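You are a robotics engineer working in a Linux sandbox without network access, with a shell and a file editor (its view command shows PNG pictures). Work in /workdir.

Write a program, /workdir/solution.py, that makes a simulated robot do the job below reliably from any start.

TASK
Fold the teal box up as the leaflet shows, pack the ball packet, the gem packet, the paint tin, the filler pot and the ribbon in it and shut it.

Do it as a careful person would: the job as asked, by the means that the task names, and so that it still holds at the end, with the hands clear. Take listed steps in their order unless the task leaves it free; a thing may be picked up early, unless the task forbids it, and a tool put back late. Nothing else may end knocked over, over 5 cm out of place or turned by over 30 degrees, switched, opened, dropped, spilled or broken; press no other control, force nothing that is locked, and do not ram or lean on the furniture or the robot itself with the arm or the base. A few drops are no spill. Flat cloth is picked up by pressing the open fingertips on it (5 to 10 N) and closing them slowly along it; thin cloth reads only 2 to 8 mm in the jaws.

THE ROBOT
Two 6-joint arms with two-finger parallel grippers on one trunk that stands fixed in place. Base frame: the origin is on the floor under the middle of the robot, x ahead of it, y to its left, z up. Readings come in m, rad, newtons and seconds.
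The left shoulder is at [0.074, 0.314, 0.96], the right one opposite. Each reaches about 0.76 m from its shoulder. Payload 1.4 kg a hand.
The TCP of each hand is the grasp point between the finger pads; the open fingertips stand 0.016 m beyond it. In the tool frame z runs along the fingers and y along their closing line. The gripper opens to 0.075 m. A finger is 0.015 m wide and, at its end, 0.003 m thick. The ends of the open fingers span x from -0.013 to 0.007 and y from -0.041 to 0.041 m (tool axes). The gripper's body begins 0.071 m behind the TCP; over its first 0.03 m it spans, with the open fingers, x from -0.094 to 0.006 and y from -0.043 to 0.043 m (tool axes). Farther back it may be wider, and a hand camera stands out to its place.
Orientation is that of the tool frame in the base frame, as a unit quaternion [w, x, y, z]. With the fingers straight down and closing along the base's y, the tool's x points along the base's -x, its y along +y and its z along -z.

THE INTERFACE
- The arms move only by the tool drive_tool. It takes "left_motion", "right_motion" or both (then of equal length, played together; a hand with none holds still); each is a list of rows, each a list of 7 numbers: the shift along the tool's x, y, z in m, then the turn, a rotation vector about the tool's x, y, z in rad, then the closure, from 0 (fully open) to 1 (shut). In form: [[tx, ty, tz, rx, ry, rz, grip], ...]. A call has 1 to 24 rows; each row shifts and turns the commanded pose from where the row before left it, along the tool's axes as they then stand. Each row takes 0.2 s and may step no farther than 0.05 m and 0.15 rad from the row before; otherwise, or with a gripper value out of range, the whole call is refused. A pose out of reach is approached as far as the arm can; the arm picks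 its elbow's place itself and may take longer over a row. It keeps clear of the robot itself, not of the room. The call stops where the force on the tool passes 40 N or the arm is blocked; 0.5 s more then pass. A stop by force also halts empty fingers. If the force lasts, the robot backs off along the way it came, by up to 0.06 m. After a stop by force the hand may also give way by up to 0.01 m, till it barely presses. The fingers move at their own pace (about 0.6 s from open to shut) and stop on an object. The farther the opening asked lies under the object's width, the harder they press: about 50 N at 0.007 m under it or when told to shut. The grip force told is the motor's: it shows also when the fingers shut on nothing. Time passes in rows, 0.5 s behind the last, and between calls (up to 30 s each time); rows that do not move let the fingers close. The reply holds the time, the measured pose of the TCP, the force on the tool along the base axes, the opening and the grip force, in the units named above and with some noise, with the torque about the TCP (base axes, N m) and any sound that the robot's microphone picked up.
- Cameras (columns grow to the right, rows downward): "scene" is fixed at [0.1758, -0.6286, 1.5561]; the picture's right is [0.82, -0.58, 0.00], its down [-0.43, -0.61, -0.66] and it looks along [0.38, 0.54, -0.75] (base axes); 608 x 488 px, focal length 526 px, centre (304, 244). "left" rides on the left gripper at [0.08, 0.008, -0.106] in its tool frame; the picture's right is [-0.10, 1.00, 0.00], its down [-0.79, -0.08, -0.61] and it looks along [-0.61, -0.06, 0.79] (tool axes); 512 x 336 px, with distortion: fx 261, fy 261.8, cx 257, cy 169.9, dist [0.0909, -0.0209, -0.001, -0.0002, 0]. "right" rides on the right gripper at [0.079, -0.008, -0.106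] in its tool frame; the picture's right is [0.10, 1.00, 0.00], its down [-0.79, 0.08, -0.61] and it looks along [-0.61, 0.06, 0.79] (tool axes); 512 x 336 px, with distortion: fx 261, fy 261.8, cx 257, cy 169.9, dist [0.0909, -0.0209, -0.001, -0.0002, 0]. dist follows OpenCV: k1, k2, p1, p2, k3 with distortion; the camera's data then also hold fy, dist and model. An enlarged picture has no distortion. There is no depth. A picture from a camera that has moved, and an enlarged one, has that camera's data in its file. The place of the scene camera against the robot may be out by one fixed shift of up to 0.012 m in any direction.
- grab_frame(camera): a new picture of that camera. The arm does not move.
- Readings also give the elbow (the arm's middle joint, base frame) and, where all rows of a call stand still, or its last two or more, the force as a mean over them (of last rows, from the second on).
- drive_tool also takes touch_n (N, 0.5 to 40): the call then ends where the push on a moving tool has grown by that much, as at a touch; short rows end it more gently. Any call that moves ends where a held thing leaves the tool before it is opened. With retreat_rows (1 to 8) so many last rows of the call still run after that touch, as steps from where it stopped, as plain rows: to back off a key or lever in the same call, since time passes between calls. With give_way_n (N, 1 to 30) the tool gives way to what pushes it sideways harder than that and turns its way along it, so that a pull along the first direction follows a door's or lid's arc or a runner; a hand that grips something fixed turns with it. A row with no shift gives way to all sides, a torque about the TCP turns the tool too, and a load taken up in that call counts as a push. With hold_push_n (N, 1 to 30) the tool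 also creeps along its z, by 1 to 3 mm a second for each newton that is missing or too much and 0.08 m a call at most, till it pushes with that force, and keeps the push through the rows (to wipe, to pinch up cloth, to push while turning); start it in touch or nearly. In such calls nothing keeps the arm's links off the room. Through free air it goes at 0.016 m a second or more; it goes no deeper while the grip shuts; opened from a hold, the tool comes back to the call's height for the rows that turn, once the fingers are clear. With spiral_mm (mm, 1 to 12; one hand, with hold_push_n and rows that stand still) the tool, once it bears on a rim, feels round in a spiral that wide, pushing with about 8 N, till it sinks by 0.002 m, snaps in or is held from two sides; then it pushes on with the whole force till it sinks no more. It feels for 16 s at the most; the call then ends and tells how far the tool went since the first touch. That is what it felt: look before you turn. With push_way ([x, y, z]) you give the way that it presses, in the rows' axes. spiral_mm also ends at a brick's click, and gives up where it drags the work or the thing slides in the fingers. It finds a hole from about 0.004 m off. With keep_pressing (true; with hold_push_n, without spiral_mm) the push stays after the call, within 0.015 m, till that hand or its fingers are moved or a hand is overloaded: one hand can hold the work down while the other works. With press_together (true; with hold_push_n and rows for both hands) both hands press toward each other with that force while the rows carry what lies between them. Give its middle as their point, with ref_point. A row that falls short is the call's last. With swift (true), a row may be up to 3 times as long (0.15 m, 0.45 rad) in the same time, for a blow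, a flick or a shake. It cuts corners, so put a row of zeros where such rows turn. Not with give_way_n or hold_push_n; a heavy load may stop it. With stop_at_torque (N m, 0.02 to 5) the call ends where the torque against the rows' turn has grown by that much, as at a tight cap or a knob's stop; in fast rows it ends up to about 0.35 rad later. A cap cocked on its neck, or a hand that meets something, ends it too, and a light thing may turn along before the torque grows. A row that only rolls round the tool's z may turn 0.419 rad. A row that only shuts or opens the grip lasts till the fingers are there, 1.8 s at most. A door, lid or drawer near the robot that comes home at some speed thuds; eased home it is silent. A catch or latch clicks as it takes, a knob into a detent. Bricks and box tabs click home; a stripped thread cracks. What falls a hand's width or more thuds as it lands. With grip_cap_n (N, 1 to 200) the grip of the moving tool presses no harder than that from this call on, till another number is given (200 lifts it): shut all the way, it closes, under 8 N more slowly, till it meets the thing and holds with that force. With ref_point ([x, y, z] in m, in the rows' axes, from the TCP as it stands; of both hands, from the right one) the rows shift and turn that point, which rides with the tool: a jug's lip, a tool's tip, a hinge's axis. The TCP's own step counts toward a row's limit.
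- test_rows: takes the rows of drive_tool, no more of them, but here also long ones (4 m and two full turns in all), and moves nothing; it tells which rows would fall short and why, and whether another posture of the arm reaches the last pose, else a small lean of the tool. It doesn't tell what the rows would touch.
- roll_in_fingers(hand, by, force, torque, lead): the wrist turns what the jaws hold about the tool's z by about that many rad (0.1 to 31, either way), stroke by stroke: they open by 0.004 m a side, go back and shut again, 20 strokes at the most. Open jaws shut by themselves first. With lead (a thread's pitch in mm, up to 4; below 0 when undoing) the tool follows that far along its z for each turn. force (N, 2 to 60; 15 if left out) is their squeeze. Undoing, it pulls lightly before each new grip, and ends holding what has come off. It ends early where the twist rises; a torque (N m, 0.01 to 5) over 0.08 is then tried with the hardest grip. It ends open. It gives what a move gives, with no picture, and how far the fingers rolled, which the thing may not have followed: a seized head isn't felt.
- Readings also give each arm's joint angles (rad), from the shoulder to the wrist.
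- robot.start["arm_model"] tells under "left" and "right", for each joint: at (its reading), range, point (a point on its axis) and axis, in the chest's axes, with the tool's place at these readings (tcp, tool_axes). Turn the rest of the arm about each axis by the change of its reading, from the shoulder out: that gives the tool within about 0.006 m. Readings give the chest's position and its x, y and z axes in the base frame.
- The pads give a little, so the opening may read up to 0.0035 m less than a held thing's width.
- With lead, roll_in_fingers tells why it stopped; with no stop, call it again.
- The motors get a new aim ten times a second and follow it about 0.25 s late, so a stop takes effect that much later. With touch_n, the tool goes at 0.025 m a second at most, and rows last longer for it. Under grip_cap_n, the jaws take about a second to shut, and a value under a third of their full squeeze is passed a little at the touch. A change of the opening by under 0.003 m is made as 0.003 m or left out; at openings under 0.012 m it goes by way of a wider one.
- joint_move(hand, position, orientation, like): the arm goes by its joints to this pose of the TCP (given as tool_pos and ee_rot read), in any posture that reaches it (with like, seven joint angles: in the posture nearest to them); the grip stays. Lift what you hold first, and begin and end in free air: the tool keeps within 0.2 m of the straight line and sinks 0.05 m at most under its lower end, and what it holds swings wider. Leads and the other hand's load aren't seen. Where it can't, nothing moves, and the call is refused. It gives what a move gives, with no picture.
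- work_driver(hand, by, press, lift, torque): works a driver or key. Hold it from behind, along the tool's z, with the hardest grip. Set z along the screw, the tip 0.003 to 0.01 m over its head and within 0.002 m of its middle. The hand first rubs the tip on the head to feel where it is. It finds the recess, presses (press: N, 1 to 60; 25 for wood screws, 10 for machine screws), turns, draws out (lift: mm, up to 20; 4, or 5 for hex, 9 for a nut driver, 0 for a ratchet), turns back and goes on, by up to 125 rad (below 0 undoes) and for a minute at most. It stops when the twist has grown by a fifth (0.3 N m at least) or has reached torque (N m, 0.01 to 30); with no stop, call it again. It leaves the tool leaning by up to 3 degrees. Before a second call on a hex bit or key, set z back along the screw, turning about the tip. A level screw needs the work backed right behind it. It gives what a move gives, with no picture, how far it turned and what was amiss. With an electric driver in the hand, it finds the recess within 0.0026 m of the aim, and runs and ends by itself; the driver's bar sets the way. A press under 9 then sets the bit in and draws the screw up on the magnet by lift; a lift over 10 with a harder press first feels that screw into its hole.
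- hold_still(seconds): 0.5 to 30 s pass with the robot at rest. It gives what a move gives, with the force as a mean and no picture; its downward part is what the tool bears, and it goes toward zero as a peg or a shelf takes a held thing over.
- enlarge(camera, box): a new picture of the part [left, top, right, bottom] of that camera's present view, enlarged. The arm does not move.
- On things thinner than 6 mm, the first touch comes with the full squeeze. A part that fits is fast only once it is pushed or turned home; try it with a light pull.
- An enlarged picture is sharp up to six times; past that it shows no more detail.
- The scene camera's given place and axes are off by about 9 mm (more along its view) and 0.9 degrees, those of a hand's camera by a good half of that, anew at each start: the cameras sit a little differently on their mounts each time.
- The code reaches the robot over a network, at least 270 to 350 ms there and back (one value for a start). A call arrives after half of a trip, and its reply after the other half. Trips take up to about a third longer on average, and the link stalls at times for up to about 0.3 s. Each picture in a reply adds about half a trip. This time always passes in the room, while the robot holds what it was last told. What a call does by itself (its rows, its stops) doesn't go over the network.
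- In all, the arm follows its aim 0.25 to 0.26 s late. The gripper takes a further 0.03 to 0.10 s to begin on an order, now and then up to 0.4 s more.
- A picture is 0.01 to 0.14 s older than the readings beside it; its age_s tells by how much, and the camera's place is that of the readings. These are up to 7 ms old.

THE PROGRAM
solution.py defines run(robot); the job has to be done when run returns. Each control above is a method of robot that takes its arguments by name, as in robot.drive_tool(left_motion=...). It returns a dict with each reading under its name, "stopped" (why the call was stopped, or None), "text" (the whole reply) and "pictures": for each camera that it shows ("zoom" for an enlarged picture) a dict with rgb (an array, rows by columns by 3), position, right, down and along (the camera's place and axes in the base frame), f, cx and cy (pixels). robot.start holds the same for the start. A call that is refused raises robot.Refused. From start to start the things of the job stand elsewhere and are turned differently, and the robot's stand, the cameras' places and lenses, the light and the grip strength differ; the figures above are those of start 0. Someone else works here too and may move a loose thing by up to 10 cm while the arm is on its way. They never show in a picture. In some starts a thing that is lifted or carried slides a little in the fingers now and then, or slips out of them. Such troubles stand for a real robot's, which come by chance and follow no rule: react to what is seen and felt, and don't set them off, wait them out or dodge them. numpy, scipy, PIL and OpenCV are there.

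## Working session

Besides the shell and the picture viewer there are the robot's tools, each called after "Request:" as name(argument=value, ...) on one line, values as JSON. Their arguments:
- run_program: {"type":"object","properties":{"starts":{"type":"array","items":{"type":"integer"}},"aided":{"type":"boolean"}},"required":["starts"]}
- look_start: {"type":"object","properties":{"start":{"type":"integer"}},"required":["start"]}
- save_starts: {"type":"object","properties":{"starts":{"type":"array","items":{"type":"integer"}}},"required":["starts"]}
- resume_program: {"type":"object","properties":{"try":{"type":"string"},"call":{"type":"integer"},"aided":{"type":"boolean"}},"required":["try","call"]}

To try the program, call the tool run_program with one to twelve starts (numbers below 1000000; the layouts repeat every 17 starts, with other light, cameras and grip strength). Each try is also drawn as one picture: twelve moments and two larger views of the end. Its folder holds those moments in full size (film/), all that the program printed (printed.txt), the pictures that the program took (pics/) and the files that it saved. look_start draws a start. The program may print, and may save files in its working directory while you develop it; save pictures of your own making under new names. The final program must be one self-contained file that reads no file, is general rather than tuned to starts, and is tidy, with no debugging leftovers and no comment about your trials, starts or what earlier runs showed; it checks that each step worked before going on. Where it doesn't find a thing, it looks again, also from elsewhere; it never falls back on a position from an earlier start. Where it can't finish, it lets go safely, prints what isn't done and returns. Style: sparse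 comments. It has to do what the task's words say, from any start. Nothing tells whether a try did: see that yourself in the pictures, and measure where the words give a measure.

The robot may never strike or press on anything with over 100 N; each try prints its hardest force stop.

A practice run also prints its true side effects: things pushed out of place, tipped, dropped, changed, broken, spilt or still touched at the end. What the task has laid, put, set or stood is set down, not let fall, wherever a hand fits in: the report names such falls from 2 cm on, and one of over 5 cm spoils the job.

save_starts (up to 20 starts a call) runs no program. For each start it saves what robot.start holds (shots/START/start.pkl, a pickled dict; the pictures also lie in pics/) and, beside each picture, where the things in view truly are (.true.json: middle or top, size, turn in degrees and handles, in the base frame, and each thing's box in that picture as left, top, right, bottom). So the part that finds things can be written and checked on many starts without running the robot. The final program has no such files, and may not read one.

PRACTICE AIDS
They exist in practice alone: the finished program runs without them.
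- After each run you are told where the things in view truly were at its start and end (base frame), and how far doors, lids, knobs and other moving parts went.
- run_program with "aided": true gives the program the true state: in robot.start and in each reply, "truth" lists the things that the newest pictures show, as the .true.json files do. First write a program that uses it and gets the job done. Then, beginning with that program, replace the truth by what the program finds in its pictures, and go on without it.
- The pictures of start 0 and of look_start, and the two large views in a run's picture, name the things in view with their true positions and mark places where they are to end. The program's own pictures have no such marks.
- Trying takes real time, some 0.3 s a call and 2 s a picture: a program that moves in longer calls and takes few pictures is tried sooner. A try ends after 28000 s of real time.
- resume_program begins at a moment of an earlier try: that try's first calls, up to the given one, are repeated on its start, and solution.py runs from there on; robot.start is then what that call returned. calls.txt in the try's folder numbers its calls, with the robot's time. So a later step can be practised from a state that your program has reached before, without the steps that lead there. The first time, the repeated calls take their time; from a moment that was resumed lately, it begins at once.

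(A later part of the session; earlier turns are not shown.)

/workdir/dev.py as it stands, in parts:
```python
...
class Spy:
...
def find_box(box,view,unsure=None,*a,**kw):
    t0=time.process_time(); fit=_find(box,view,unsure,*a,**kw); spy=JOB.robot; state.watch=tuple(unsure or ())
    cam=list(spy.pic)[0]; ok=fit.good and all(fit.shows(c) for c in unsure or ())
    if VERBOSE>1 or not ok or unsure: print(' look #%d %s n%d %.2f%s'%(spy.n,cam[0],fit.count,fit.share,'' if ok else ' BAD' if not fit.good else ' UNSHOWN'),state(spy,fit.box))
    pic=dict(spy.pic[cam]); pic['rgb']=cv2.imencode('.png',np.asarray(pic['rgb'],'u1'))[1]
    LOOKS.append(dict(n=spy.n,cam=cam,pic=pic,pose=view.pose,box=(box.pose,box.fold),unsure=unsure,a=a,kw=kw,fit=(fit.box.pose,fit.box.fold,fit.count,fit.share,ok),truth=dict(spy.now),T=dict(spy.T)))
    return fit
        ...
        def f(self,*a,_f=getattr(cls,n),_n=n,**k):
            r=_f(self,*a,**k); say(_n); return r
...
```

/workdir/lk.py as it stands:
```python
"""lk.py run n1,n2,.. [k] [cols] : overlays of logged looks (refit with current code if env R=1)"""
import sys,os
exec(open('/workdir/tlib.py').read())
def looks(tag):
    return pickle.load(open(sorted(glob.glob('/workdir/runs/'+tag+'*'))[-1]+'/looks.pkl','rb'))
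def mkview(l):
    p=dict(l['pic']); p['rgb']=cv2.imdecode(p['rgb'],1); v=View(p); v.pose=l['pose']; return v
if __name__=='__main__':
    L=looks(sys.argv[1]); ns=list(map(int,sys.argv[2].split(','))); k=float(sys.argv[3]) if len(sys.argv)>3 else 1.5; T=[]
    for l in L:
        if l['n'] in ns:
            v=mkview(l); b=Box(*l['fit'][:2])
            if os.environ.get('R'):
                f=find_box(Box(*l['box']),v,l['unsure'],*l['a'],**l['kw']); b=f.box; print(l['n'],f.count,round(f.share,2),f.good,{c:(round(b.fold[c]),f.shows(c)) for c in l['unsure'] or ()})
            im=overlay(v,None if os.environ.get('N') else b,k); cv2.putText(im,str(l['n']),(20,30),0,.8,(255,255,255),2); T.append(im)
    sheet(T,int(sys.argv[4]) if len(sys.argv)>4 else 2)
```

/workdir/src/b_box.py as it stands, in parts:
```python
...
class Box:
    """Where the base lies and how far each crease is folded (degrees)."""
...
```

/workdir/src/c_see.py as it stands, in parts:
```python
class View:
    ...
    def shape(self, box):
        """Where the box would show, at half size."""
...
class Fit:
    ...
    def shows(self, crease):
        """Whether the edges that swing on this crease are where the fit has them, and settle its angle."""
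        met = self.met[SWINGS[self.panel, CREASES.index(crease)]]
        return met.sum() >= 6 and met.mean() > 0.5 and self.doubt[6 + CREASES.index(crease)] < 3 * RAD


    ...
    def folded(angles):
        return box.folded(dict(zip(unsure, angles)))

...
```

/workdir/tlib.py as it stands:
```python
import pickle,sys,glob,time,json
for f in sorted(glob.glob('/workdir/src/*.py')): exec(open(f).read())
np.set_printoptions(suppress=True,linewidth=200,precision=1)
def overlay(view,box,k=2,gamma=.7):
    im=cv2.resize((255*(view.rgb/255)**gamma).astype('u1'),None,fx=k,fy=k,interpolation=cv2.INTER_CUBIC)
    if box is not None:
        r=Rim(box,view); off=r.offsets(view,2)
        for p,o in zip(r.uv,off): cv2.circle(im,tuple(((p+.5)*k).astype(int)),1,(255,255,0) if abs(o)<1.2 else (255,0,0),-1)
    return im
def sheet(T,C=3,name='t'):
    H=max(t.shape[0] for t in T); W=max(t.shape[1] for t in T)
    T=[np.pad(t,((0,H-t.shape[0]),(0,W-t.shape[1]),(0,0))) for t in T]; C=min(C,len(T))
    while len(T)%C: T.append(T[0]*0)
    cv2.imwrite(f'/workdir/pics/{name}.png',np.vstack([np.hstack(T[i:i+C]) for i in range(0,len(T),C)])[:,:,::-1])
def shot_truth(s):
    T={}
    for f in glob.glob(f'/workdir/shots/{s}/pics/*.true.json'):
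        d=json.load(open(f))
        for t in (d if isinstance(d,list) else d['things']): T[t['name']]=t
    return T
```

```bash
cd /workdir && cat src/d_arm.py | sed -n 1,400p
```

```text
OPENING = 0.075
TIP = np.array([-0.003, 0, 0.016])
NO_FORCE = np.zeros(3)


class Trouble(Exception):
    pass


def tool(z, cam, point, at=TIP):
    """The pose with the fingers along z, the camera towards cam and the tool's point at on this point."""
    R = aim(z, cam)
    return frame(R, point - R @ at)


def raised(pose, height):
    return frame(None, Z * height) @ pose


def backed(pose, distance):
    return pose @ frame(None, -Z * distance)


def hand_hull(width):
    """Points on the fingers, the gripper's body and the camera, with the jaws this wide."""
    fingers = [(x, side * (500 * width + y), 16 - d) for d in range(0, 72, 7) for x in np.linspace(-13 - 0.93 * d, 7, 5)
               for y in (0, 3 + 0.325 * d) for side in (-1, 1)]
    body = itertools.product(np.linspace(-94, 6, 6), (-43, 0, 43), [-71])
    camera = itertools.product((60, 97), (-20, 20), (-93, -118))
    return np.array([*fingers, *body, *camera]) / 1000


class Hand:
    """One arm: what it was told, where it is meant to be, and how its readings differ from the truth."""

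    # joint offsets, base shift, camera shift and turn, give of the big and the small joints under weight
    PRIOR = np.r_[0, -0.03, np.zeros(13), 0.1 * RAD, 0.7 * RAD]
    SPREAD = np.r_[0.02, 0.04, 0.04, 0.08, 0.04, 0.03, [0.015] * 3, 0.004, 0.004, 0.007, [0.007] * 3, 0.04 * RAD, 0.3 * RAD]
    SOFTNESS = 1 / np.repeat([80, 10], 3)
    FLEX = np.repeat([0.06, 0.42], 3) * RAD
    # balls that stand for the hand
    BALLS = np.array([(0, 0, 0, 24), (-12, 0, -35, 17), (-50, 0, -50, 17), (-12, 35, -85, 15), (-12, -35, -85, 15),
                      (-75, 35, -85, 15), (-75, -35, -85, 15), (-44, 0, -125, 32), (80, 0, -106, 15)]) / 1000

    def __init__(self, start, name):
        self.name = name
        self.chain = Chain(start, name)
        self.mount = inv(read_pose(start, name)) @ View(start["pictures"][name]).read
        self.errors = self.PRIOR.copy()
        self.width, self.at, self.cap = OPENING, TIP, 200
        self.note(start)
        self.yield_to_stop()
        self.adrift = False

    def note(self, reply):
        self.read = read_pose(reply, self.name)
        self.opening, self.squeeze = reply[self.name + "_gripper_width"], reply[self.name + "_gripper_force"]

    def yield_to_stop(self):
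        self.told, self.force, self.trim, self.adrift = self.read, NO_FORCE, np.zeros(6), True
        self.want = self.true(self.chain.solve(self.read)[0])

    def bend(self, q, errors):
        return errors[:6] - np.repeat(errors[15:], 3) * self.chain.weights(q)

    def true(self, q, errors=None):
        errors = self.errors if errors is None else errors
        return frame(None, errors[6:9]) @ self.chain.forward(q + self.bend(q, errors))

    def joints(self, pose):
        """What the motors read when the hand truly has this pose."""
        q = self.chain.solve(frame(None, -self.errors[6:9]) @ pose)[0]
        return q - self.bend(q - self.bend(q, self.errors), self.errors)

    def lens(self, errors):
        return self.mount @ frame(rot(errors[12:15]), errors[9:12])

    def camera(self, view, errors=None):
        errors = self.errors if errors is None else errors
        q = self.chain.solve(view.read @ inv(self.mount))[0]
        return self.true(q, errors) @ self.lens(errors)

    def order(self, pose, force=NO_FORCE, at=TIP):
        """The joint angles to command so that the soft arm has this pose and pushes with this force."""
        q = self.joints(pose)
        if not force.any():
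            return q
        lead = self.chain.torques(q, at, force) * (self.SOFTNESS + self.FLEX)
        shift, turn = gap(self.chain.forward(q), self.chain.forward(q + lead))
        return q + lead / max(1, shift / 0.082, turn / 0.26)

    @property
    def pose(self):
        q = self.chain.solve(self.read)[0]
        return self.true(q - self.FLEX * self.chain.torques(q, self.at, self.force))

    def ease(self, pose, force=NO_FORCE, at=TIP):
        """How far this pose keeps from the joints' ends, the table, the trunk and the other arm; below 0 it can't be had."""
        height = (apply(pose, self.BALLS[3:, :3])[:, 2] - self.BALLS[3:, 3]).min() - TABLE - 0.01
        return min(3 * height, *(self.room(self.order(pose, f, at)) for f in ((force, NO_FORCE) if force.any() else (force,))))

    def lifted(self, pose, height):
        """The pose raised, and drawn in as far as the arm's length asks for."""
        pose = raised(pose, max(0, height))
        inward = frame(None, 0.005 * unit((self.chain.point[0] - pose[:3, 3]) * [1, 1, 0]))
        for _ in range(30):
            if self.joints(pose)[2] > self.chain.range[2, 0] + 0.04:
                break
            pose = inward @ pose
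        return pose

    def above(self, q, height):
        """The joint angles changed so that neither fingertip hangs under this height."""
        pose = self.true(q)
        lack = height - apply(pose, TIP)[2] + abs(pose[2, 1]) * self.width / 2
        return self.joints(self.lifted(pose, lack)) if lack > 0 else q

    def balls(self, pose):
        elbow, knuckle, wrist = self.chain.solve(pose)[1]
        centres = np.vstack([apply(pose, self.BALLS[:, :3]), wrist, knuckle, (elbow + 3 * knuckle) / 4])
        return np.c_[centres, np.r_[self.BALLS[:, 3], 0.05, 0.04, 0.05]]

    def room(self, q):
        balls = self.balls(self.chain.forward(q))
        plate = np.hypot(np.maximum(balls[:, 0] - 0.175, 0), np.maximum(np.abs(balls[:, 2] - 0.858) - 0.038, 0))
        other = (np.linalg.norm(balls[:, None, :3] - self.others[:, :3], axis=2) - self.others[:, 3]).min(1)
        room = (np.minimum(plate, other) - balls[:, 3]).min()
        return min((q - self.chain.range[:, 0]).min(), (self.chain.range[:, 1] - q).min(), 3 * room)

    def easiest(self, options, poses, enough=0.07):
        """The first option whose poses are all had with ease, else the one that comes nearest to that."""
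        best, most = None, -np.inf
        for option in options:
            ease = min(self.ease(*p) if isinstance(p, tuple) else self.ease(p) for p in poses(option))
            if ease > most:
                best, most = option, ease
            if ease > enough:
                break
        return best

    def calibrate(self, sightings, spot, leeway):
        """Fits the errors to views of the box at rest; gives the box's spot and each view's misfit in m."""
        seen = [(view, inv(view.pose) @ fit.box.pose, fit.covariance[:6, :6]) for view, fit in sightings]
        seen = [(view, T, np.linalg.inv(np.linalg.cholesky(4 * C + np.diag(np.repeat([0.0005, 0.002], 3) ** 2))))
                for view, T, C in seen]
        prior, spread = np.r_[self.PRIOR, spot], np.r_[self.SPREAD, leeway, leeway, 5 * leeway]

        def misses(p):
            box = lying(*p[-3:])
            poses = [self.camera(view, p[:-3]) @ T for view, T, _ in seen]
            return [np.r_[T[:3, 3] - box[:3, 3], rotvec(T[:3, :3] @ box[:3, :3].T)] for T in poses]

        def residuals(p):
            return np.concatenate([W @ miss for miss, (_, _, W) in zip(misses(p), seen)] + [(p - prior) / spread])

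        p = least_squares(residuals, np.r_[self.errors, spot], loss="soft_l1", f_scale=2, x_scale=spread, ftol=1e-3).x
        self.errors = p[:-3]
        self.want = self.true(self.chain.solve(self.told)[0])
        return p[-3:], np.linalg.norm(np.array(misses(p))[:, :3], axis=1)


class Rig:
    """Moves the hands by true poses."""

    def __init__(self, robot):
        self.robot = robot
        self.left, self.right = self.hands = [Hand(robot.start, name) for name in ("left", "right")]
        self.clicks = 0
        self.note(robot.start)

    def note(self, reply):
        for hand in self.hands:
            hand.note(reply)
        for hand, other in (self.hands, self.hands[::-1]):
            hand.others = other.balls(other.read)
        self.clicks += sum(line.count("click") for line in reply.get("text", "").split("\n") if line.startswith("heard"))
        return reply

    def wait(self, seconds):
        self.note(self.robot.hold_still(seconds=seconds))

    def view(self, hand):
        view = View(self.robot.grab_frame(camera=hand.name)["pictures"][hand.name])
        hull = hand_hull(hand.opening + 0.001)
        fingers, body = hull[hull[:, 2] > -0.06], hull[hull[:, 2] == -0.071]
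        parts = fingers[fingers[:, 1] > 0], fingers[fingers[:, 1] < 0], np.r_[body, body - 0.035 * Z]
        view.pose = hand.lens(hand.errors)
        view.hide(parts)
        view.pose = hand.camera(view)
        return view

    def play(self, hand, steps, cap=200):
        """Drives through joint angles and openings. A card's edge that slips off a finger is no reason to stop."""
        for _ in range(50):
            rows, reached, told = [], [], hand.told
            for index, (q, width) in enumerate(steps):
                pose = hand.chain.forward(np.clip(q, *(hand.chain.range + [0.005, -0.005]).T))
                shift, turn = gap(told, pose)
                count = int(max(shift / 0.048, turn / 0.145)) + 1
                for way in [blend(told, pose, (i + 1) / count) for i in range(count)]:
                    step, told = inv(told) @ way, way
                    rows.append([*step[:3, 3].tolist(), *rotvec(step[:3, :3]).tolist(),
                                 float(np.clip(1 - width / OPENING, 0, 1))])
                    reached.append((index, way))
            reply = self.note(self.robot.drive_tool(**{hand.name + "_motion": rows[:24]}, grip_cap_n=min(cap, hand.cap)))
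            stop = reply["stopped"]
            short = re.search(r"row (\d+): ([^;]*); short by (\S+) m and ([\d.]+) rad", reply["text"])
            if stop:
                self.recover(hand, stop)
                steps = steps[reached[int(re.search(r"row (\d+)", stop)[1]) - 1][0]:]
            elif short:
                if float(short[3]) > 0.008 or float(short[4]) > 0.15:
                    hand.yield_to_stop()
                    raise Trouble(short[2])
                hand.told, hand.adrift = hand.read, True
                steps = steps[reached[int(short[1]) - 1][0] + 1:]
                if not steps:
                    return
            elif len(rows) > 24:
                hand.told, steps = reached[23][1], steps[reached[24][0]:]
            else:
                hand.told = told
                return
        raise Trouble("the arm keeps being stopped")

    def recover(self, hand, stop):
        """A stop takes the push off both hands; one that was holding the work takes it up again."""
        other = self.left if hand is self.right else self.right
        for each in self.hands:
            each.told, each.adrift = each.read, True
        if other.name + " hand" in stop:
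            other.yield_to_stop()
        elif other.force.any():
            self.move(other, other.want, force=other.force, at=other.at)
        if "left the tool" not in stop:
            hand.yield_to_stop()
            raise Trouble(stop)

    def move(self, hand, poses, width=None, force=NO_FORCE, at=TIP, speed=0.15, turn=0.7, settle=0, cap=200):
        """Goes straight from pose to pose; settle is how often the arm's lag is then made up for."""
        poses = poses if isinstance(poses, list) else [poses]
        widths = width if isinstance(width, list) else [hand.width if width is None else width] * len(poses)
        steps = []
        for pose, hand.width in zip(poses, widths):
            shift, angle = gap(hand.want, pose)
            count = int(max(5 * shift / speed, 5 * angle / turn, np.linalg.norm(force - hand.force) / 4)) + 1
            for s in np.arange(1, count + 1) / count:
                q = hand.order(hand.lifted(blend(hand.want, pose, s), 0), (1 - s) * hand.force + s * force, at)
                steps.append((q + hand.trim, hand.width))
            hand.want, hand.force, hand.at = pose, force, at
        self.play(hand, steps, cap)
        goal = hand.lifted(hand.want, 0)
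        for _ in range(settle):
            if np.linalg.norm(apply(hand.pose, at) - apply(goal, at)) < 0.001:
                break
            hand.trim = np.clip(hand.trim + 0.8 * (hand.joints(goal) - hand.joints(hand.pose)), -0.03, 0.03)
            self.play(hand, [(hand.order(goal, force, at) + hand.trim, hand.width)], cap)

    def grip(self, hand, width, cap=200):
        self.move(hand, [hand.want] * 3, width, hand.force, hand.at, cap=cap)

    def travel(self, hand, pose, width=None, over=0.0):
        """Goes by the joints through free air, on a long way with the fingertips at the height over; they close last."""
        way = [hand.want, hand.lifted(pose, 0)]
        shift, turn = gap(*way)
        if shift > 0.05 or turn > 0.5:
            way[1:1] = [hand.lifted(T, over - apply(T, TIP)[2]) for T in way]
        if hand.adrift:
            self.anchor(hand)
        low, high = (hand.chain.range + [0.01, -0.01]).T
        way = [np.clip(hand.joints(T), low, high) for T in way]
        width = hand.width if width is None else width
        steps = []
        for a, b in zip(way, way[1:]):
            hand.width = width if b is way[-1] else max(width, hand.width)
            count = int(np.abs(b - a) @ [0.5, 0.5, 0.4, 0.25, 0.2, 0.05] / 0.06 + np.abs(b - a).max() / 0.16) + 1
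            path = np.linspace(a, b, count + 1)[1:]
            if len(way) > 2 and a is way[1]:
                path[:-1] = np.reshape([hand.above(q, over - 0.012) for q in path[:-1]], (-1, 6))
            steps += [(q, hand.width) for q in path]
        hand.want, hand.force, hand.trim = hand.true(way[-1]), NO_FORCE, np.zeros(6)
        self.play(hand, steps)

    def anchor(self, hand):
        """After a stop the commanded pose is known only roughly; a move by the joints sets it anew."""
        pose = hand.read
        x, y, z, w = Rotation.from_matrix(pose[:3, :3]).as_quat().tolist()
        try:
            self.note(self.robot.joint_move(hand=hand.name, position=pose[:3, 3].tolist(), orientation=[w, x, y, z]))
        except self.robot.Refused:
            return
        hand.told, hand.adrift = pose, False
```

```bash
cd /workdir && cat src/c_see.py
```

```text
class View:
    """A picture freed of its lens's distortion; read is where the camera was read to be, pose where it is."""

    def __init__(self, picture):
        u, _, vt = np.linalg.svd(np.column_stack([picture["right"], picture["down"], picture["along"]]))
        self.read = self.pose = frame(u @ vt, picture["position"])
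        self.f = np.array([picture["f"], picture.get("fy", picture["f"])])
        self.centre = np.array([picture["cx"], picture["cy"]]) - 0.5
        K = np.array([[self.f[0], 0, self.centre[0]], [0, self.f[1], self.centre[1]], [0, 0, 1]])
        rgb = np.asarray(picture["rgb"], np.float32)
        self.size = np.array(rgb.shape[1::-1])
        maps = cv2.initUndistortRectifyMap(K, np.array(picture.get("dist", np.zeros(5)), float), None, K,
                                           rgb.shape[1::-1], cv2.CV_32FC1)
        self.valid = cv2.erode(cv2.remap(np.ones(rgb.shape[:2], np.float32), *maps, cv2.INTER_NEAREST),
                               np.ones((5, 5)), borderValue=0)
        self.rgb = cv2.GaussianBlur(cv2.remap(rgb, *maps, cv2.INTER_CUBIC).clip(0, 255), (0, 0), 0.6)
        self.teal = tealness(self.rgb)

    def odds(self):
        """At half size: 1 where card shows, -1 on wood, a little below 0 where anything else may hide the card."""
        card = np.float32(self.teal > 0.18)
        odds = np.where(colours(self.rgb)["wood"], -1, -0.3) * (1 - cv2.dilate(card, np.ones((5, 5))))
        odds = (odds + card) * self.valid
        return cv2.resize(odds, None, fx=0.5, fy=0.5, interpolation=cv2.INTER_AREA)

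    def shape(self, box):
        """Where the box would show, at half size."""
        mask = np.zeros(self.odds.shape, np.uint8)
        for T, corners in zip(box.frames.values(), HULLS):
            uv = self.project(apply(T, corners))
            uv = uv[uv[:, 0] != -1e3]
            if len(uv):
                cv2.fillConvexPoly(mask, cv2.convexHull(np.int32(8 * uv - 4)), 1, shift=4)
        return mask

    def agreement(self, box):
        return self.odds[self.shape(box) > 0].sum()

    def hide(self, parts):
        """Leaves out the grey things that lie within these convex hulls."""
        within = np.zeros_like(self.valid)
        for points in parts:
            cv2.fillConvexPoly(within, cv2.convexHull(np.int32(self.project(points))), 1)
        grey = np.float32((self.teal < 0.15) & ~colours(self.rgb)["wood"]) * cv2.dilate(within, np.ones((7, 7)))
        self.valid *= 1 - cv2.dilate(cv2.erode(grey, np.ones((4, 4))), np.ones((9, 9)))

    @property
    def eye(self):
        return self.pose[:3, 3]

    def project(self, points):
        c = apply(inv(self.pose), points)
        return np.where(c[..., 2:] > 0.02, c[..., :2] / np.maximum(c[..., 2:], 0.02) * self.f + self.centre, -1e3)

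    def rays(self, uv):
        n = (uv - self.centre) / self.f
        return np.concatenate([n, np.ones_like(n[..., :1])], -1) @ self.pose[:3, :3].T

    def holds(self, uv):
        return sample(self.valid, uv) > 0.99

    def gradient(self, points, normal):
        """How a shift of each point moves its picture along the normal (px per m)."""
        c = apply(inv(self.pose), points)
        n = normal * self.f
        return np.c_[n, -(n * c[:, :2]).sum(1) / c[:, 2]] / c[:, 2:] @ self.pose[:3, :3].T


def sample(image, uv):
    if uv.size == 0:
        return np.zeros(uv.shape[:-1] + image.shape[2:], np.float32)
    grid = uv.astype(np.float32).reshape(len(uv), -1, 2)
    return cv2.remap(image, grid, None, cv2.INTER_LINEAR).reshape(uv.shape[:-1] + image.shape[2:])


def tealness(rgb):
    """About 0.3 or more on the card, near 0 on grey, below 0 on wood."""
    r, g, b = np.moveaxis(rgb, -1, 0)
    return (np.minimum(g, b + 0.25 * g) - r) / (g + 12)


def colours(rgb):
    r, g, b = np.moveaxis(rgb / (rgb.max(-1, keepdims=True) + 5), -1, 0)
    magenta, warm = (r - g > 0.04) & (b - g + 0.4 * (r - g) > 0.06), (r > 0.9 * g) & (g - b > 0.13)
    yellow = warm & (2 * g - r - b > 0.22)
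    return {"purple": magenta & (b > r), "pink": magenta & (b <= r), "yellow": yellow, "wood": warm & ~yellow,
            "white": ~magenta & (np.ptp([r, g, b], axis=0) < np.where(r > b, 0.24, 0.18))}


class Rim:
    """The points of the card's edges where a view should pass from teal to something else."""

    def __init__(self, box, view, panels=NAMES, width=1.0):
        chosen = np.isin(RIM_PANEL, [NAMES.index(n) for n in panels])
        panel = RIM_PANEL[chosen]
        F = np.array(list(box.frames.values()))[panel]
        at = np.einsum("nij,nj->ni", F[:, :3, :3], RIM_AT[chosen]) + F[:, :3, 3]
        uv = view.project(at)
        along = view.project(at + 0.001 * np.einsum("nij,nj->ni", F[:, :3, :3], RIM_WAY[chosen])) - uv
        length = np.linalg.norm(along, axis=1)
        keep = view.holds(uv) & (length > 0.1)
        panel, at, uv = panel[keep], at[keep], uv[keep]
        normal = along[keep, ::-1] * [1, -1] / length[keep, None]
        steps = np.array([-2.5 * width, -0.3, 0.3, 1.8 * width])
        steps = np.r_[steps, -steps[[3, 0]]]
        depth, teal = box.hit(view.eye, view.rays(uv + normal * steps[:, None, None]).reshape(-1, 3))
        depth, teal = depth.reshape(6, -1), teal.reshape(6, -1)
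        bare = depth[1:3].min(0) > (at - view.eye) @ view.pose[:3, 2] - 0.005
        falls = teal[0] & teal[1] & ~teal[2] & ~teal[3]
        rises = teal[5] & teal[2] & ~teal[1] & ~teal[4]
        keep = bare & (falls | rises)
        self.panel, self.at, self.uv = panel[keep], at[keep], uv[keep]
        self.normal = (normal * np.where(falls, 1, -1)[:, None])[keep]

    def score(self, view):
        inner, outer = (sample(view.teal, self.uv + k * self.normal) for k in (-2.5, 1.3))
        return np.where(np.abs(inner) < 0.1, -0.02, np.clip(inner.clip(None, 0.45) - outer, 0, 0.3) - 0.12).sum()

    def offsets(self, view, reach):
        """How far along its normal each point's nearest edge lies; nan where there is none."""
        steps = np.arange(-reach - 3, reach + 3.1, 0.5)
        uv = self.uv[:, None] + self.normal[:, None] * steps[:, None]
        rgb = sample(view.rgb, uv)
        green, teal = rgb[..., 1] - rgb[..., 0], tealness(rgb)
        drop = green[:, 3:-7] - green[:, 7:-3]
        before, peak, after = drop[:, :-2], drop[:, 1:-1], drop[:, 2:]
        inner, outer = teal[:, 2:-10], np.minimum(teal[:, 9:-3], teal[:, 11:-1])
        good = (peak >= before) & (peak > after) & (peak > 3) & (inner > 0.16) & (outer < 0.65 * inner - 0.02)
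        good &= view.holds(uv[:, 6:-6])
        place = steps[6:-6] + 0.25 * (before - after) / np.minimum(before - 2 * peak + after, -1e-3)
        place = np.where(good, place, np.inf)
        best = place[np.arange(len(place)), np.abs(place).argmin(1)]
        return np.where(np.isfinite(best), best, np.nan)


LYING = np.array([0.03, 0.03, 0.002, 0.008, 0.008, 0.2])
LOOSE = np.array([0.05, 0.05, 0.05, 0.2, 0.2, 0.2])


class Fit:
    """The box fitted to the edges in a view; slack tells how many degrees each crease may be off."""

    def __init__(self, box, view, slack=None, play=LYING, reaches=(12, 8, 5, 3, 2, 2), panels=NAMES):
        spread = np.r_[play, [(slack or {}).get(n, 1.0) * RAD for n in CREASES]]
        total = np.zeros(len(spread))
        self.box, self.count, self.share, self.merit = box, 0, 0.0, -np.inf
        for reach in reaches:
            rim = Rim(box, view, panels)
            off = rim.offsets(view, reach)
            found = np.isfinite(off)
            if found.sum() < 20:
                return
            at, g, off = rim.at[found], view.gradient(rim.at[found], rim.normal[found]), off[found]
            hinges = [(apply(box.frames[n], PANELS[n][1]), box.frames[n][:3, :3] @ PANELS[n][2]) for n in CREASES]
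            swing = np.column_stack([np.cross(at - point, g) @ axis for point, axis in hinges])
            J = np.c_[g, np.cross(at - box.pose[:3, 3], g), swing * SWINGS[rim.panel[found]]]
            scale, step = max(0.5, reach / 4), np.zeros(len(spread))
            for _ in range(5):
                weight = 0.3 / scale ** 2 / (1 + ((off - J @ step) / scale) ** 2) ** 2
                info = J.T @ (J * weight[:, None]) + np.diag(spread ** -2)
                step = np.linalg.solve(info, J.T @ (weight * off) - total / spread ** 2)
            total += step
            pose = frame(rot(step[3:6]) @ box.pose[:3, :3], box.pose[:3, 3] + step[:3])
            box = Box(pose, {n: box.fold[n] + turn / RAD for n, turn in zip(CREASES, step[6:])})
        met = np.zeros(len(found), bool)
        met[found] = np.abs(off - J @ step) < 1.2
        shown = met | (np.abs(sample(view.teal, rim.uv - 2.5 * rim.normal)) > 0.1)
        self.box, self.count, self.share = box, met.sum(), met.sum() / shown.sum()
        self.merit = self.count * self.share + 0.02 * view.agreement(box)
        self.covariance = np.linalg.inv(info)
        self.doubt = np.sqrt(np.diag(self.covariance))
        self.panel, self.met = rim.panel[shown], met[shown]

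    @property
    def good(self):
        return self.count > (40 if self.share > 0.85 else 60) and self.share > 0.6 and self.doubt[:2].max() < 0.003

    def shows(self, crease):
        """Whether the edges that swing on this crease are where the fit has them, and settle its angle."""
        met = self.met[SWINGS[self.panel, CREASES.index(crease)]]
        return met.sum() >= 6 and met.mean() > 0.5 and self.doubt[6 + CREASES.index(crease)] < 3 * RAD


def swung(box, view, unsure):
    """The box with these creases at the angles in their ranges that suit the view best: by its shape, and by its edges."""
    def folded(angles):
        return box.folded(dict(zip(unsure, angles)))

    search = differential_evolution(lambda angles: -view.agreement(folded(angles)), list(unsure.values()),
                                    maxiter=5 * len(unsure), popsize=12, tol=0, seed=0, polish=False)
    shaped = edged = folded(search.x)
    for i, (crease, (low, high)) in enumerate(unsure.items()):
        panels = [n for n in NAMES if crease in lineage(n) and not set(list(unsure)[i + 1:]) & set(lineage(n))]
        boxes = [edged.folded({crease: angle}) for angle in np.arange(low, high + 1, 1.5)]
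        shapes = 0.01 * np.array([view.agreement(b) for b in boxes])
        edged = max(((shape + Rim(b, view, panels).score(view), b) for shape, b in zip(shapes, boxes)
                     if shape > shapes.max() - 3), key=lambda option: option[0])[1]
    return shaped, edged


def guesses(box, view, span, turn, count=5):
    """Poses on the table near the box's own at which its outline suits the view."""
    step = max(0.006, span / 14)
    zoom = view.f[0] / np.linalg.norm(view.eye - box.pose[:3, 3])
    rim = Rim(box, view, width=5 * zoom / 500)
    if len(rim.at) < 20:
        return []
    pick = np.linspace(0, len(rim.at) - 1, 120).astype(int)
    at, across = rim.at[pick], view.rays(rim.normal[pick] + view.centre) - view.pose[:3, 2]
    across *= 0.8 * step / np.linalg.norm(across, axis=1)[:, None]
    teal = cv2.GaussianBlur((view.teal.clip(0.05, 0.3) - 0.05) * view.valid, (0, 0), 0.5 * step * zoom)
    shifts = np.array([(x, y, 0) for x in np.arange(-span, span + 1e-6, step) for y in np.arange(-span, span + 1e-6, step)])
    scored = []
    for yaw in np.arange(-turn, turn + 1e-6, step / 0.2):
        T = about(box.pose[:3, 3], Z * yaw)
        inner, outer = (view.project(apply(T, at + k * across) + shifts[:, None]) for k in (-1, 1))
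        score = ((sample(teal, inner) - sample(teal, outer)) * view.holds(outer)).sum(1)
        scored += [(score[i], frame(None, shifts[i]) @ T @ box.pose) for i in np.argsort(-score)[:3]]
    poses = []
    for _, pose in sorted(scored, key=lambda s: -s[0]):
        if all(gap(pose, p)[0] > 2.5 * step or gap(pose, p)[1] > 12 * step for p in poses):
            poses.append(pose)
    return poses[:count]


def find_box(box, view, unsure=None, play=LYING, span=0.13, turn=0.6, reaches=(12, 8, 5, 3, 2, 2)):
    """Fits the box near where it was, else farther off; unsure gives the range of creases that have moved."""
    unsure = unsure or {}
    settled = [n for n in NAMES if not set(lineage(n)) & set(unsure)]
    slack = {n: 2 for n in CREASES if abs(box.fold[n]) > 5} | dict.fromkeys(unsure, 8)

    def attempt(pose):
        fit = Fit(box.moved(pose), view, slack, play, reaches, settled)
        if not unsure:
            return fit
        found = swung(fit.box if fit.count > 30 else box.moved(pose), view, unsure)
        return max((Fit(b.moved(lying(*b.spot)), view, slack, play, (6, 4, 3, 2, 2)) for b in found), key=lambda f: f.merit)

    fits = [attempt(box.pose)]
    for reach, swing in ((0.03, 0.15), (span, turn)):
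        if fits[0].good and fits[0].share > 0.7:
            break
        fits += [attempt(pose) for pose in guesses(box, view, reach, swing, 3)]
        fits.sort(key=lambda f: -f.merit)
    return fits[0]
```

```bash
cd /workdir && ls /tmp/*.py | tr '\n' ' '; cat /tmp/lk.py 2>/dev/null | head -40; ls runs/084_start80 runs/085_start80
```

```text
/tmp/a.py /tmp/bx.py /tmp/c.py /tmp/c1.py /tmp/c2.py /tmp/chk.py /tmp/col.py /tmp/d.py /tmp/dev_start.py /tmp/e.py /tmp/e2.py /tmp/ear.py /tmp/ed.py /tmp/ends.py /tmp/ends2.py /tmp/f.py /tmp/fc.py /tmp/fin.py /tmp/g.py /tmp/g2.py /tmp/h.py /tmp/h1.py /tmp/h2.py /tmp/ih.py /tmp/ih2.py /tmp/ih3.py /tmp/it.py /tmp/it2.py /tmp/it3.py /tmp/kb.py /tmp/lay.py /tmp/ln.py /tmp/ln2.py /tmp/ln3.py /tmp/mkset.py /tmp/mv.py /tmp/new.py /tmp/op.py /tmp/p.py /tmp/p1.py /tmp/p2.py /tmp/p3.py /tmp/p4.py /tmp/pk.py /tmp/q.py /tmp/r1.py /tmp/reg.py /tmp/reg2.py /tmp/rl.py /tmp/s.py /tmp/s1.py /tmp/s2.py /tmp/s3.py /tmp/s4.py /tmp/s5.py /tmp/s6.py /tmp/set.py /tmp/slots.py /tmp/sr.py /tmp/st.py /tmp/t1.py /tmp/t2.py /tmp/t2r.py /tmp/t3.py /tmp/t4.py /tmp/tg.py /tmp/tk.py /tmp/tk2.py /tmp/tk3.py /tmp/tm.py /tmp/tq.py /tmp/tt.py /tmp/v.py /tmp/wood.py /tmp/x.py /tmp/x1.py /tmp/x2.py /tmp/x3.py runs/084_start80:
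calls.pkl
calls.txt
film
film.png
looks.pkl
out.txt
pics
printed.txt
solution.py
state1.pkl
state10.pkl
state2.pkl
state3.pkl
state4.pkl
state5.pkl
state6.pkl
state7.pkl
state8.pkl
state9.pkl

runs/085_start80:
calls.pkl
calls.txt
film
film.png
looks.pkl
out.txt
pics
printed.txt
solution.py
```

```bash
cd /workdir && cat /tmp/reg2.py; echo ----; cat /tmp/rl.py; echo ----; cat /tmp/e2.py; nproc
```

```text
exec(open('/tmp/it.py').read().split("if __"+"name__")[0])
from multiprocessing import Pool
cv2.setNumThreads(1)
def one(tag):
    try: J,at,m=replay(tag)
    except Exception as e: return []
    calls=pickle.load(open(rundir(tag)+'/calls.pkl','rb')); out=[]
    n0=pickle.load(open(rundir(tag)+'/state9.pkl','rb'))[0]
    try: n1=pickle.load(open(rundir(tag)+'/state10.pkl','rb'))[0]
    except: n1=n0+170
    for n,name,kw,r in calls:
        if name!='grab_frame' or kw['camera']!='left' or not n0<n<=n1: continue
        T={t['name']:t for t in r['truth']}
        if 'teal box' not in T: continue
        b=T['teal box']; v=None
        for item in J.items:
            if item.name not in T or item.name not in sys.argv[1].replace('_',' '): continue
            p=rot(-Z*(b['yaw']-180)*RAD)@(np.array(T[item.name]['centre'])-b['centre'])
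            if abs(p[0])>.07 or abs(p[1])>.08 or p[2]>.015 or T[item.name]['tilt']>5: continue
            if v is None: v,_=at(n)
            c=apply(J.box.pose,[*p[:2],CARD/2])
            pts=apply(frame(rot(Z*T[item.name]['yaw']*RAD),c+Z*item.size[2]),item.outline()); uv=v.project(pts)
            if not (v.holds(uv)&(J.box.hit(v.eye,pts-v.eye)[0]>.97)).mean()>.7: continue
            item.pose=None; ok=J.spot_item(item,v,c,.03)
            out.append((tag,n,item.name,ok,item.score if ok else 0,np.linalg.norm(item.pose[:2,3]-c[:2]) if ok else 0))
    return out
tags=[os.path.basename(r) for r in sorted(glob.glob('runs/084_*')+glob.glob('runs/080_*'))]
with Pool(2) as p: R=sum(p.map(one,tags,1),[])
for name in sorted({r[2] for r in R}):
    A=[r for r in R if r[2]==name]
    print(name,len(A),'miss',sum(not r[3] for r in A),'scores',np.percentile([r[4] for r in A if r[3]],[1,5,20,50]).round(2).tolist(),'err',np.percentile([r[5]*1e3 for r in A if r[3]],[50,80,95,99,100]).round(1).tolist())
    print('   ',' '.join('%s_%s#%d'%(r[0][1:3],r[0][9:],r[1]) for r in A if not r[3]))
----
exec(open('/workdir/glib.py').read())
src=open('/workdir/dev.py').read(); exec(src[src.index('TN='):src.index('def short')])
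from collections import defaultdict
G=defaultdict(list)
for run in sorted(sum((glob.glob('/workdir/runs/'+p+'*') for p in sys.argv[1].split(',')),[])):
    tag=run[14:]; calls=pickle.load(open(run+'/calls.pkl','rb')); L=looks(tag)
    for i,(n,name,kw,r) in enumerate(calls):
        if kw.get('grip_cap_n')==8 and 'right_motion' in kw and calls[i-1][2].get('grip_cap_n')!=8:
            j=next((j for j in range(i,min(i+14,len(calls))) if calls[j][1]=='hold_still'),None)
            if j is None: continue
            a=[l for l in L if l['n']<n][-1]; b=[l for l in L if l['n']>n]
            if not b or not b[0]['unsure']: continue
            c=list(b[0]['unsure'])[-1]; ok=next((l for l in b if l['fit'][4]),b[0])
            s=' '.join('%.1f/%.0f'%(calls[k][3]['right_gripper_width']*1e3,calls[k][3]['right_gripper_force']) for k in range(i,j))
            p0,p1=[read_pose(calls[k][3],'right') for k in (j-2,j-1)]
            G[c].append('%s #%d x%.0f %.0f->%.0f lean%.0f  %s'%(tag[1:3]+'_'+tag[9:],n,a['fit'][0][0,3]*1e3,a['fit'][1][c],ok['fit'][1][c],gap(p0,p1)[1]/RAD,s))
for c in sys.argv[2:]:
    print(c,len(G[c])); print('\n'.join(G[c]))
----
exec(open('/tmp/e.py').read().split("if __"+"name__")[0])
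def say(*a): pass
class D2(Dry):
    def view(s,h): return None
    def peek(s): return None
    def look(s,h):
        if 'lid' in s.unsure and len(s.unsure)==1: s.box=s.box.folded({'lid':90}); s.unsure={}
        if 'lid' in s.unsure: s.box=s.box.folded({'back':25,'flap':63}); s.unsure={}
        return Dry.look(s,h)
    def spot_item(s,item,view,near,span):
        if item.pose is None: t=s.tr[item.name]; item.pose=frame(rot(Z*t['yaw']*RAD),[*(np.array(t['centre'][:2])+[.002,0]),BOARD])
        if s.margin(item.pose[None,:3,3])>0 and item.name not in s.seats: item.pose=s.last; s.seats[item.name]=inv(s.box.pose)@item.pose
        return True
    def holding(s,a): return True
    def plan_pick(s,item):
        s.tag=item.name[:3]; r=Job.plan_pick(s,item); s.pk=r[0]; return r
    def plan_place(s,item,hold,across):
        t0=time.time(); p=Job.plan_place(s,item,hold,across); T=p@hold; s.last=frame(rot(Z*np.arctan2(T[1,0],T[0,0])),[*T[:2,3],TABLE+CARD])
        d=lambda p:'%d/%d'%(np.arctan2(p[1,0],p[0,0])/RAD%360,np.arccos(-p[2,2])/RAD+.5)
        s.out[item.name]='%s %s>%s %s w%d c%.0f'%(item.name[:3],d(s.pk),d(p),(apply(inv(s.box.pose),T[:3,3])[:2]*1e3).round().astype(int),across*1e3,1e3*s.clearance(item,apply(p,hand_hull(across+.008)))); s.dt=time.time()-t0
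        return p

D2.approach=lambda s,item,pose,width:(s.move(s.left,backed(pose,.036),width),True)[1]
def dry2(k,b,lim=.03):
    j=D2(r); j.log={}; j.out={}; j.tr=shot_truth(k); j.clicks=2; j.box=Box(lying(*b,0),Builder.TRAY|{'near back ear':88,'far back ear':88,'back':5}); j.tray_spot=lambda s=0:(*b,0); j.ground=R(); j.ground.edge=.2; j.ground.spot=lambda *a:(.35,b[1]+.04,0); j.tag='park'; j.park(j.left); j.park(j.right)
    def grip(hand,w,cap=200): Job.grip(j,hand,w,cap); hand.opening=max(hand.opening,.008) if hand is j.left else hand.opening
    j.grip=grip
    for n,f in j.steps()[8:]:
        j.tag=n
        try: f()
        except Trouble as t: print('TROUBLE',n,t)
    print(k,b,'%.1fs'%j.dt,' | '.join(j.out.values())); print('   ','; '.join('%s/%s/%s %.2f %s'%(k[0].replace('the ',''),k[1],k[2],v[0],v[1]) for k,v in j.log.items() if v[0]<lim))
if __name__=='__main__':
    for k,b in eval(sys.argv[1]): dry2(k,b)
2
```

```bash
cd /workdir && cat glib.py | head -50; sed -n 1,60p /tmp/e.py
```

```text
exec(open('/workdir/lk.py').read().split("if __"+"name__")[0])
src=open('/workdir/dev.py').read(); exec(src[src.index('def load'):src.index('class Spy')])
def picture(p):
    d=json.load(open(p[:-4]+'.json')); d['rgb']=cv2.imread(p)[:,:,::-1]; return d
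def rundir(s): return sorted(glob.glob('/workdir/runs/'+s+'*'))[-1]
def job(s,k): 
    J=load(pickle.load(open(rundir(s)+'/state%d.pkl'%k,'rb'))[2]); J.left,J.right=J.hands; return J
exec(open('/workdir/tlib.py').read())
import inspect
np.set_printoptions(precision=2)
class R: pass
def say(*a): pass
r=R(); r.start=pickle.load(open('shots/7/start.pkl','rb'))
def why(h,q):
    m=np.minimum(q-h.chain.range[:,0],h.chain.range[:,1]-q); e=h.room(q)
    if m.min()<=e+1e-9: i=m.argmin(); return 'J%d%s'%(i+1,'-' if q[i]<h.chain.range[i].mean() else '+')
    o=h.others; h.others=o+9*np.array([1,0,0,0]); e2=h.room(q); h.others=o
    return 'plate' if e2<=e+1e-9 else 'other'
class Dry(Job):
    log={}
    def play(s,hand,steps,cap=200):
        fr=[f for f in inspect.stack(0)[1:] if f.function not in('move','travel','go','grip','hover','carry','turn')][0]
        for q,w in steps:
            e=hand.room(q); k=(s.tag,hand.name[0],fr.function)
            if e<s.log.get(k,(9,))[0]: s.log[k]=(e,why(hand,q),fr.lineno)
        hand.told=hand.chain.forward(steps[-1][0]); hand.read=hand.chain.forward(hand.joints(hand.want)); hand.opening=max(.002,steps[-1][1])
        for h,o in (s.hands,s.hands[::-1]): h.others=o.balls(o.read)
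    def wait(s,t): pass
    def anchor(s,h): pass
    def look(s,h):
        s.box=s.box.folded({k:{'ear':85,'ont':36,'ack':25,'ing':min(88,s.box.fold[k]+30),'lap':min(65,s.box.fold[k]+30)}.get(k[-3:],80) if k not in SIDES else 80 for k in s.unsure}); s.unsure={}; s.rivals=[]; return True
    def ear(s,name,*a): s.tag=name; Job.ear(s,name,*a)
    def crease(s,name,*a): s.tag=name; Job.crease(s,name,*a)
    def press_home(s):
        try: Job.press_home(s)
        except Trouble: pass
def dry(a,b,steps=slice(3,8),lim=.04):
    j=Dry(r); j.log={}; j.box=Box(lying(*a),{'near':78,'far':78}); j.flat_spot=lambda s=0:a; j.tray_spot=lambda s=0:b; j.tag='park'; j.park(j.left); j.park(j.right)
    for n,f in j.steps()[steps]:
        j.tag=n
        try: f()
        except Trouble as t: j.clicks=2; j.box=j.box.folded(j.TRAY)
    print(a,b,'; '.join('%s/%s/%s %.2f %s'%(k[0].replace('the ',''),k[1],k[2],v[0],v[1]) for k,v in j.log.items() if v[0]<lim))
    return j
if __name__=='__main__':
  for a,b in (((.41,-.17),(.40,-.03)),((.40,-.17),(.44,-.03)),((.38,-.17),(.385,-.03)),((.41,-.30),(.40,-.19)),((.41,-.24),(.40,-.12))): dry((*a,0),(*b,0))
```

```bash
cd /workdir && cat lk.py; cat tlib.py | head -20
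```

```text
"""lk.py run n1,n2,.. [k] [cols] : overlays of logged looks (refit with current code if env R=1)"""
import sys,os
exec(open('/workdir/tlib.py').read())
def looks(tag):
    return pickle.load(open(sorted(glob.glob('/workdir/runs/'+tag+'*'))[-1]+'/looks.pkl','rb'))
def mkview(l):
    p=dict(l['pic']); p['rgb']=cv2.imdecode(p['rgb'],1); v=View(p); v.pose=l['pose']; return v
if __name__=='__main__':
    L=looks(sys.argv[1]); ns=list(map(int,sys.argv[2].split(','))); k=float(sys.argv[3]) if len(sys.argv)>3 else 1.5; T=[]
    for l in L:
        if l['n'] in ns:
            v=mkview(l); b=Box(*l['fit'][:2])
            if os.environ.get('R'):
                f=find_box(Box(*l['box']),v,l['unsure'],*l['a'],**l['kw']); b=f.box; print(l['n'],f.count,round(f.share,2),f.good,{c:(round(b.fold[c]),f.shows(c)) for c in l['unsure'] or ()})
            im=overlay(v,None if os.environ.get('N') else b,k); cv2.putText(im,str(l['n']),(20,30),0,.8,(255,255,255),2); T.append(im)
    sheet(T,int(sys.argv[4]) if len(sys.argv)>4 else 2)
import pickle,sys,glob,time,json
for f in sorted(glob.glob('/workdir/src/*.py')): exec(open(f).read())
np.set_printoptions(suppress=True,linewidth=200,precision=1)
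def overlay(view,box,k=2,gamma=.7):
    im=cv2.resize((255*(view.rgb/255)**gamma).astype('u1'),None,fx=k,fy=k,interpolation=cv2.INTER_CUBIC)
    if box is not None:
        r=Rim(box,view); off=r.offsets(view,2)
        for p,o in zip(r.uv,off): cv2.circle(im,tuple(((p+.5)*k).astype(int)),1,(255,255,0) if abs(o)<1.2 else (255,0,0),-1)
    return im
def sheet(T,C=3,name='t'):
    H=max(t.shape[0] for t in T); W=max(t.shape[1] for t in T)
    T=[np.pad(t,((0,H-t.shape[0]),(0,W-t.shape[1]),(0,0))) for t in T]; C=min(C,len(T))
    while len(T)%C: T.append(T[0]*0)
    cv2.imwrite(f'/workdir/pics/{name}.png',np.vstack([np.hstack(T[i:i+C]) for i in range(0,len(T),C)])[:,:,::-1])
def shot_truth(s):
    T={}
    for f in glob.glob(f'/workdir/shots/{s}/pics/*.true.json'):
        d=json.load(open(f))
        for t in (d if isinstance(d,list) else d['things']): T[t['name']]=t
    return T
```

```bash
cd /workdir && python3 lk.py 084_start80 883,885,888,890 1.0 4 && python3 - <<'E'
import cv2
a=cv2.imread('/workdir/pics/t.png'); h=a.shape[0]//2
import numpy as np
w=a.shape[1]//4
t=[a[:h,0:w],a[:h,2*w:3*w],a[h:,0:w],a[h:,2*w:3*w]]
cv2.imwrite('/workdir/pics/t.png',np.vstack([np.hstack(t[:2]),np.hstack(t[2:])]))
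E
```

```text
(no output)
```

View /workdir/pics/t.png

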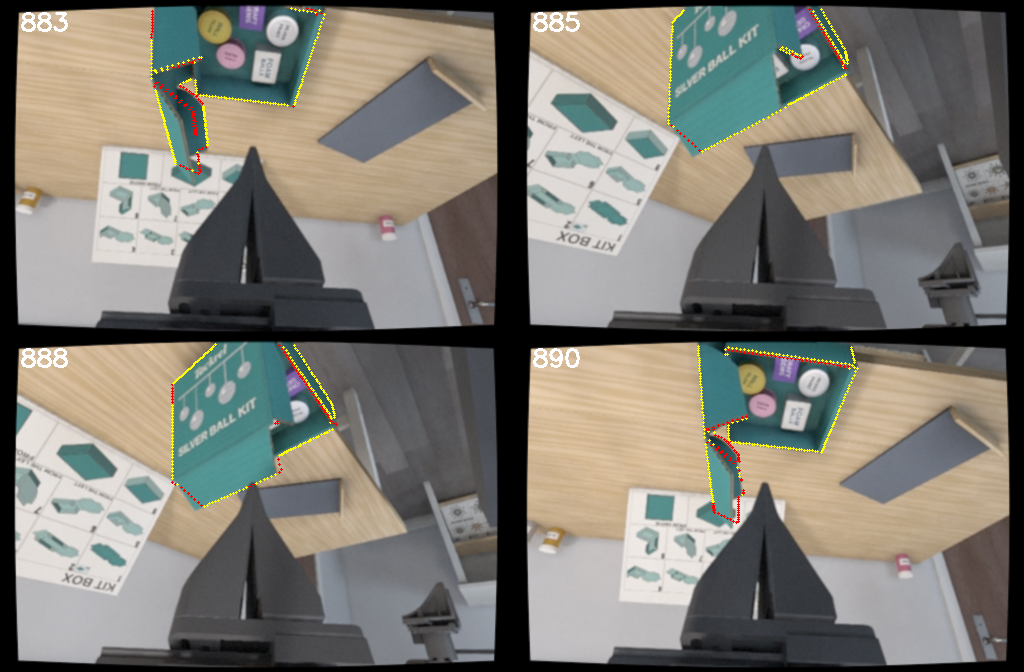

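```bash
cd /workdir && cat > /tmp/sp.py <<'E'
exec(open('/workdir/glib.py').read())
from multiprocessing import Pool
cv2.setNumThreads(1)
def one(a):
    tag,l=a; v=mkview(l); b=Box(*l['box']).folded({'back':60,'lid':45})
    U={"back": (15, 92), "lid": (-4, 90), "flap": (15, 100)}
    t0=time.time(); f=find_box(b,v,U,*l['a'],**l['kw'])
    return '%s #%d %s n%d %.2f m%.0f %s %s %.1fs'%(tag,l['n'],l['cam'][0],f.count,f.share,f.merit,f.good,' '.join('%.0f%s'%(f.box.fold[c],'' if f.shows(c) else '?') for c in U),time.time()-t0)
A=[]
for tag,ns in (('084_start80',(883,885,888,890,897,899)),('085_start80',(809,824,876,892,942,958,961,971,974))):
    A+=[(tag,l) for l in looks(tag) if l['n'] in ns and 'back' in (l['unsure'] or {})]
with Pool(2) as p: print('\n'.join(p.map(one,A,1)))
E
python3 /tmp/sp.py
```

```text
084_start80 #883 r n219 0.78 m224 True 51 51 29 6.4s
084_start80 #885 r n178 0.87 m232 True 49 54 28 6.6s
084_start80 #888 r n234 0.84 m276 True 49 54 28 2.2s
084_start80 #890 r n250 0.72 m232 True 50 52 30 1.5s
084_start80 #897 r n244 0.68 m218 True 51 51 29 10.0s
084_start80 #899 r n239 0.86 m285 True 49 54 27 1.1s
085_start80 #809 r n207 0.78 m210 True 51 51 29 5.0s
085_start80 #824 r n255 0.74 m236 True 50 52 29 5.0s
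085_start80 #876 r n274 0.84 m280 True 44 58 27 5.1s
085_start80 #892 r n251 0.83 m253 True 48 53 29 1.2s
085_start80 #942 r n262 0.79 m256 True 45 59 28 9.5s
085_start80 #958 r n163 0.68 m158 True 51 48 53 9.9s
085_start80 #961 r n155 0.78 m169 True 47 57 29 1.1s
085_start80 #971 r n175 0.67 m165 True 52 48 49 9.4s
085_start80 #974 r n159 0.80 m174 True 47 57 32 6.2s
```

```bash
cd /workdir && grep -n "self.home" src/*.py && grep -n "def bring" -A32 src/*.py | cut -d- -f3- | cut -c1-150 | head -60; grep -n "def seize" -A14 src/*.py | cut -d- -f3-; grep -n "def let_go" -A8 src/*.py | cut -d- -f3-; grep -n "def astride" -A10 src/*.py | cut -d- -f3-
```

```text
src/e_watch.py:60:        self.ground = self.scene_pose = self.home = None
src/e_watch.py:130:            if self.home and not self.lies_at(self.home, 0.03):
src/f_fold.py:205:        self.box, self.home = self.box.moved(lying(*spot)), None
src/f_fold.py:210:        self.home = None
src/f_fold.py:213:                self.home = spot
src/h_pack.py:319:        self.home = None
src/f_fold.py:208:    def bring(self, spot, sides=tuple(SIDES), leeway=0.012):
        """Slides the box to a spot by a side wall that stands."""
        self.home = None
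        for more in (0, 0.003, 0.006, 0.009):
            if self.lies_at(spot, leeway + more):
                self.home = spot
                return
            self.park(self.left)
            self.take_side([sides, (0, -0.04), (0, 20), (-Y, Y)], lying(*spot), raised(lying(*spot), 0.05))
            self.slide(spot)
            self.let_go()
            self.see(self.right)
        raise Trouble("the box can't be brought to a free spot")

    def flat_spot(self, support=0.045):
        return self.ground.spot((0.40, -0.17), support, [(-0.14, 0.147, -0.15, 0.15), (-0.09, 0.09, 0.15, 0.22),
                                                         (-0.06, 0.13, 0.22, 0.27), (-0.13, 0.135, -0.35, -0.15)])

    def tray_spot(self, support=0.06):
        return self.ground.spot((0.39, -0.03), support, [(-0.095, 0.105, -0.15, 0.15), (-0.13, 0.135, -0.35, -0.15)])
src/f_fold.py:73:    def seize(self):
        for _ in range(3):
            self.grip(self.right, 0)
            if 0.0003 < self.right.opening < 0.006:
                return
        raise Trouble("the card isn't in the fingers")

    def let_go(self, width=0.03, back=0.045):
        self.grip(self.right, width)
        self.move(self.right, backed(self.right.want, back))
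        self.drop_hold()

    def drop_hold(self):
        if self.held and not self.locked:
            self.box = self.box.folded(self.held[1])
src/f_fold.py:80:    def let_go(self, width=0.03, back=0.045):
        self.grip(self.right, width)
        self.move(self.right, backed(self.right.want, back))
        self.drop_hold()

    def drop_hold(self):
        if self.held and not self.locked:
            self.box = self.box.folded(self.held[1])
        self.held = None
src/g_build.py:30:    def astride(self, point, tilt, width=0.0, finger=0, lean=0):
        """A hand whose jaws close along the box's y, pointing back by tilt; finger 1 is the front one, -1 the other."""
        z = rot(-X * tilt * RAD) @ [np.sin(lean * RAD), 0, -np.cos(lean * RAD)]
        return self.box.pose @ tool(z, -X, np.array(point), TIP + Y * finger * width / 2 + X * 0.0005 * lean)

    def pin(self, x):
        """The left hand pins the blank's front end to the table."""
        def pose(height):
            return self.astride([x, 0.182, CARD + height], 41)

        self.hover(self.left, lambda: backed(pose(0.02), 0.1), 0)
```

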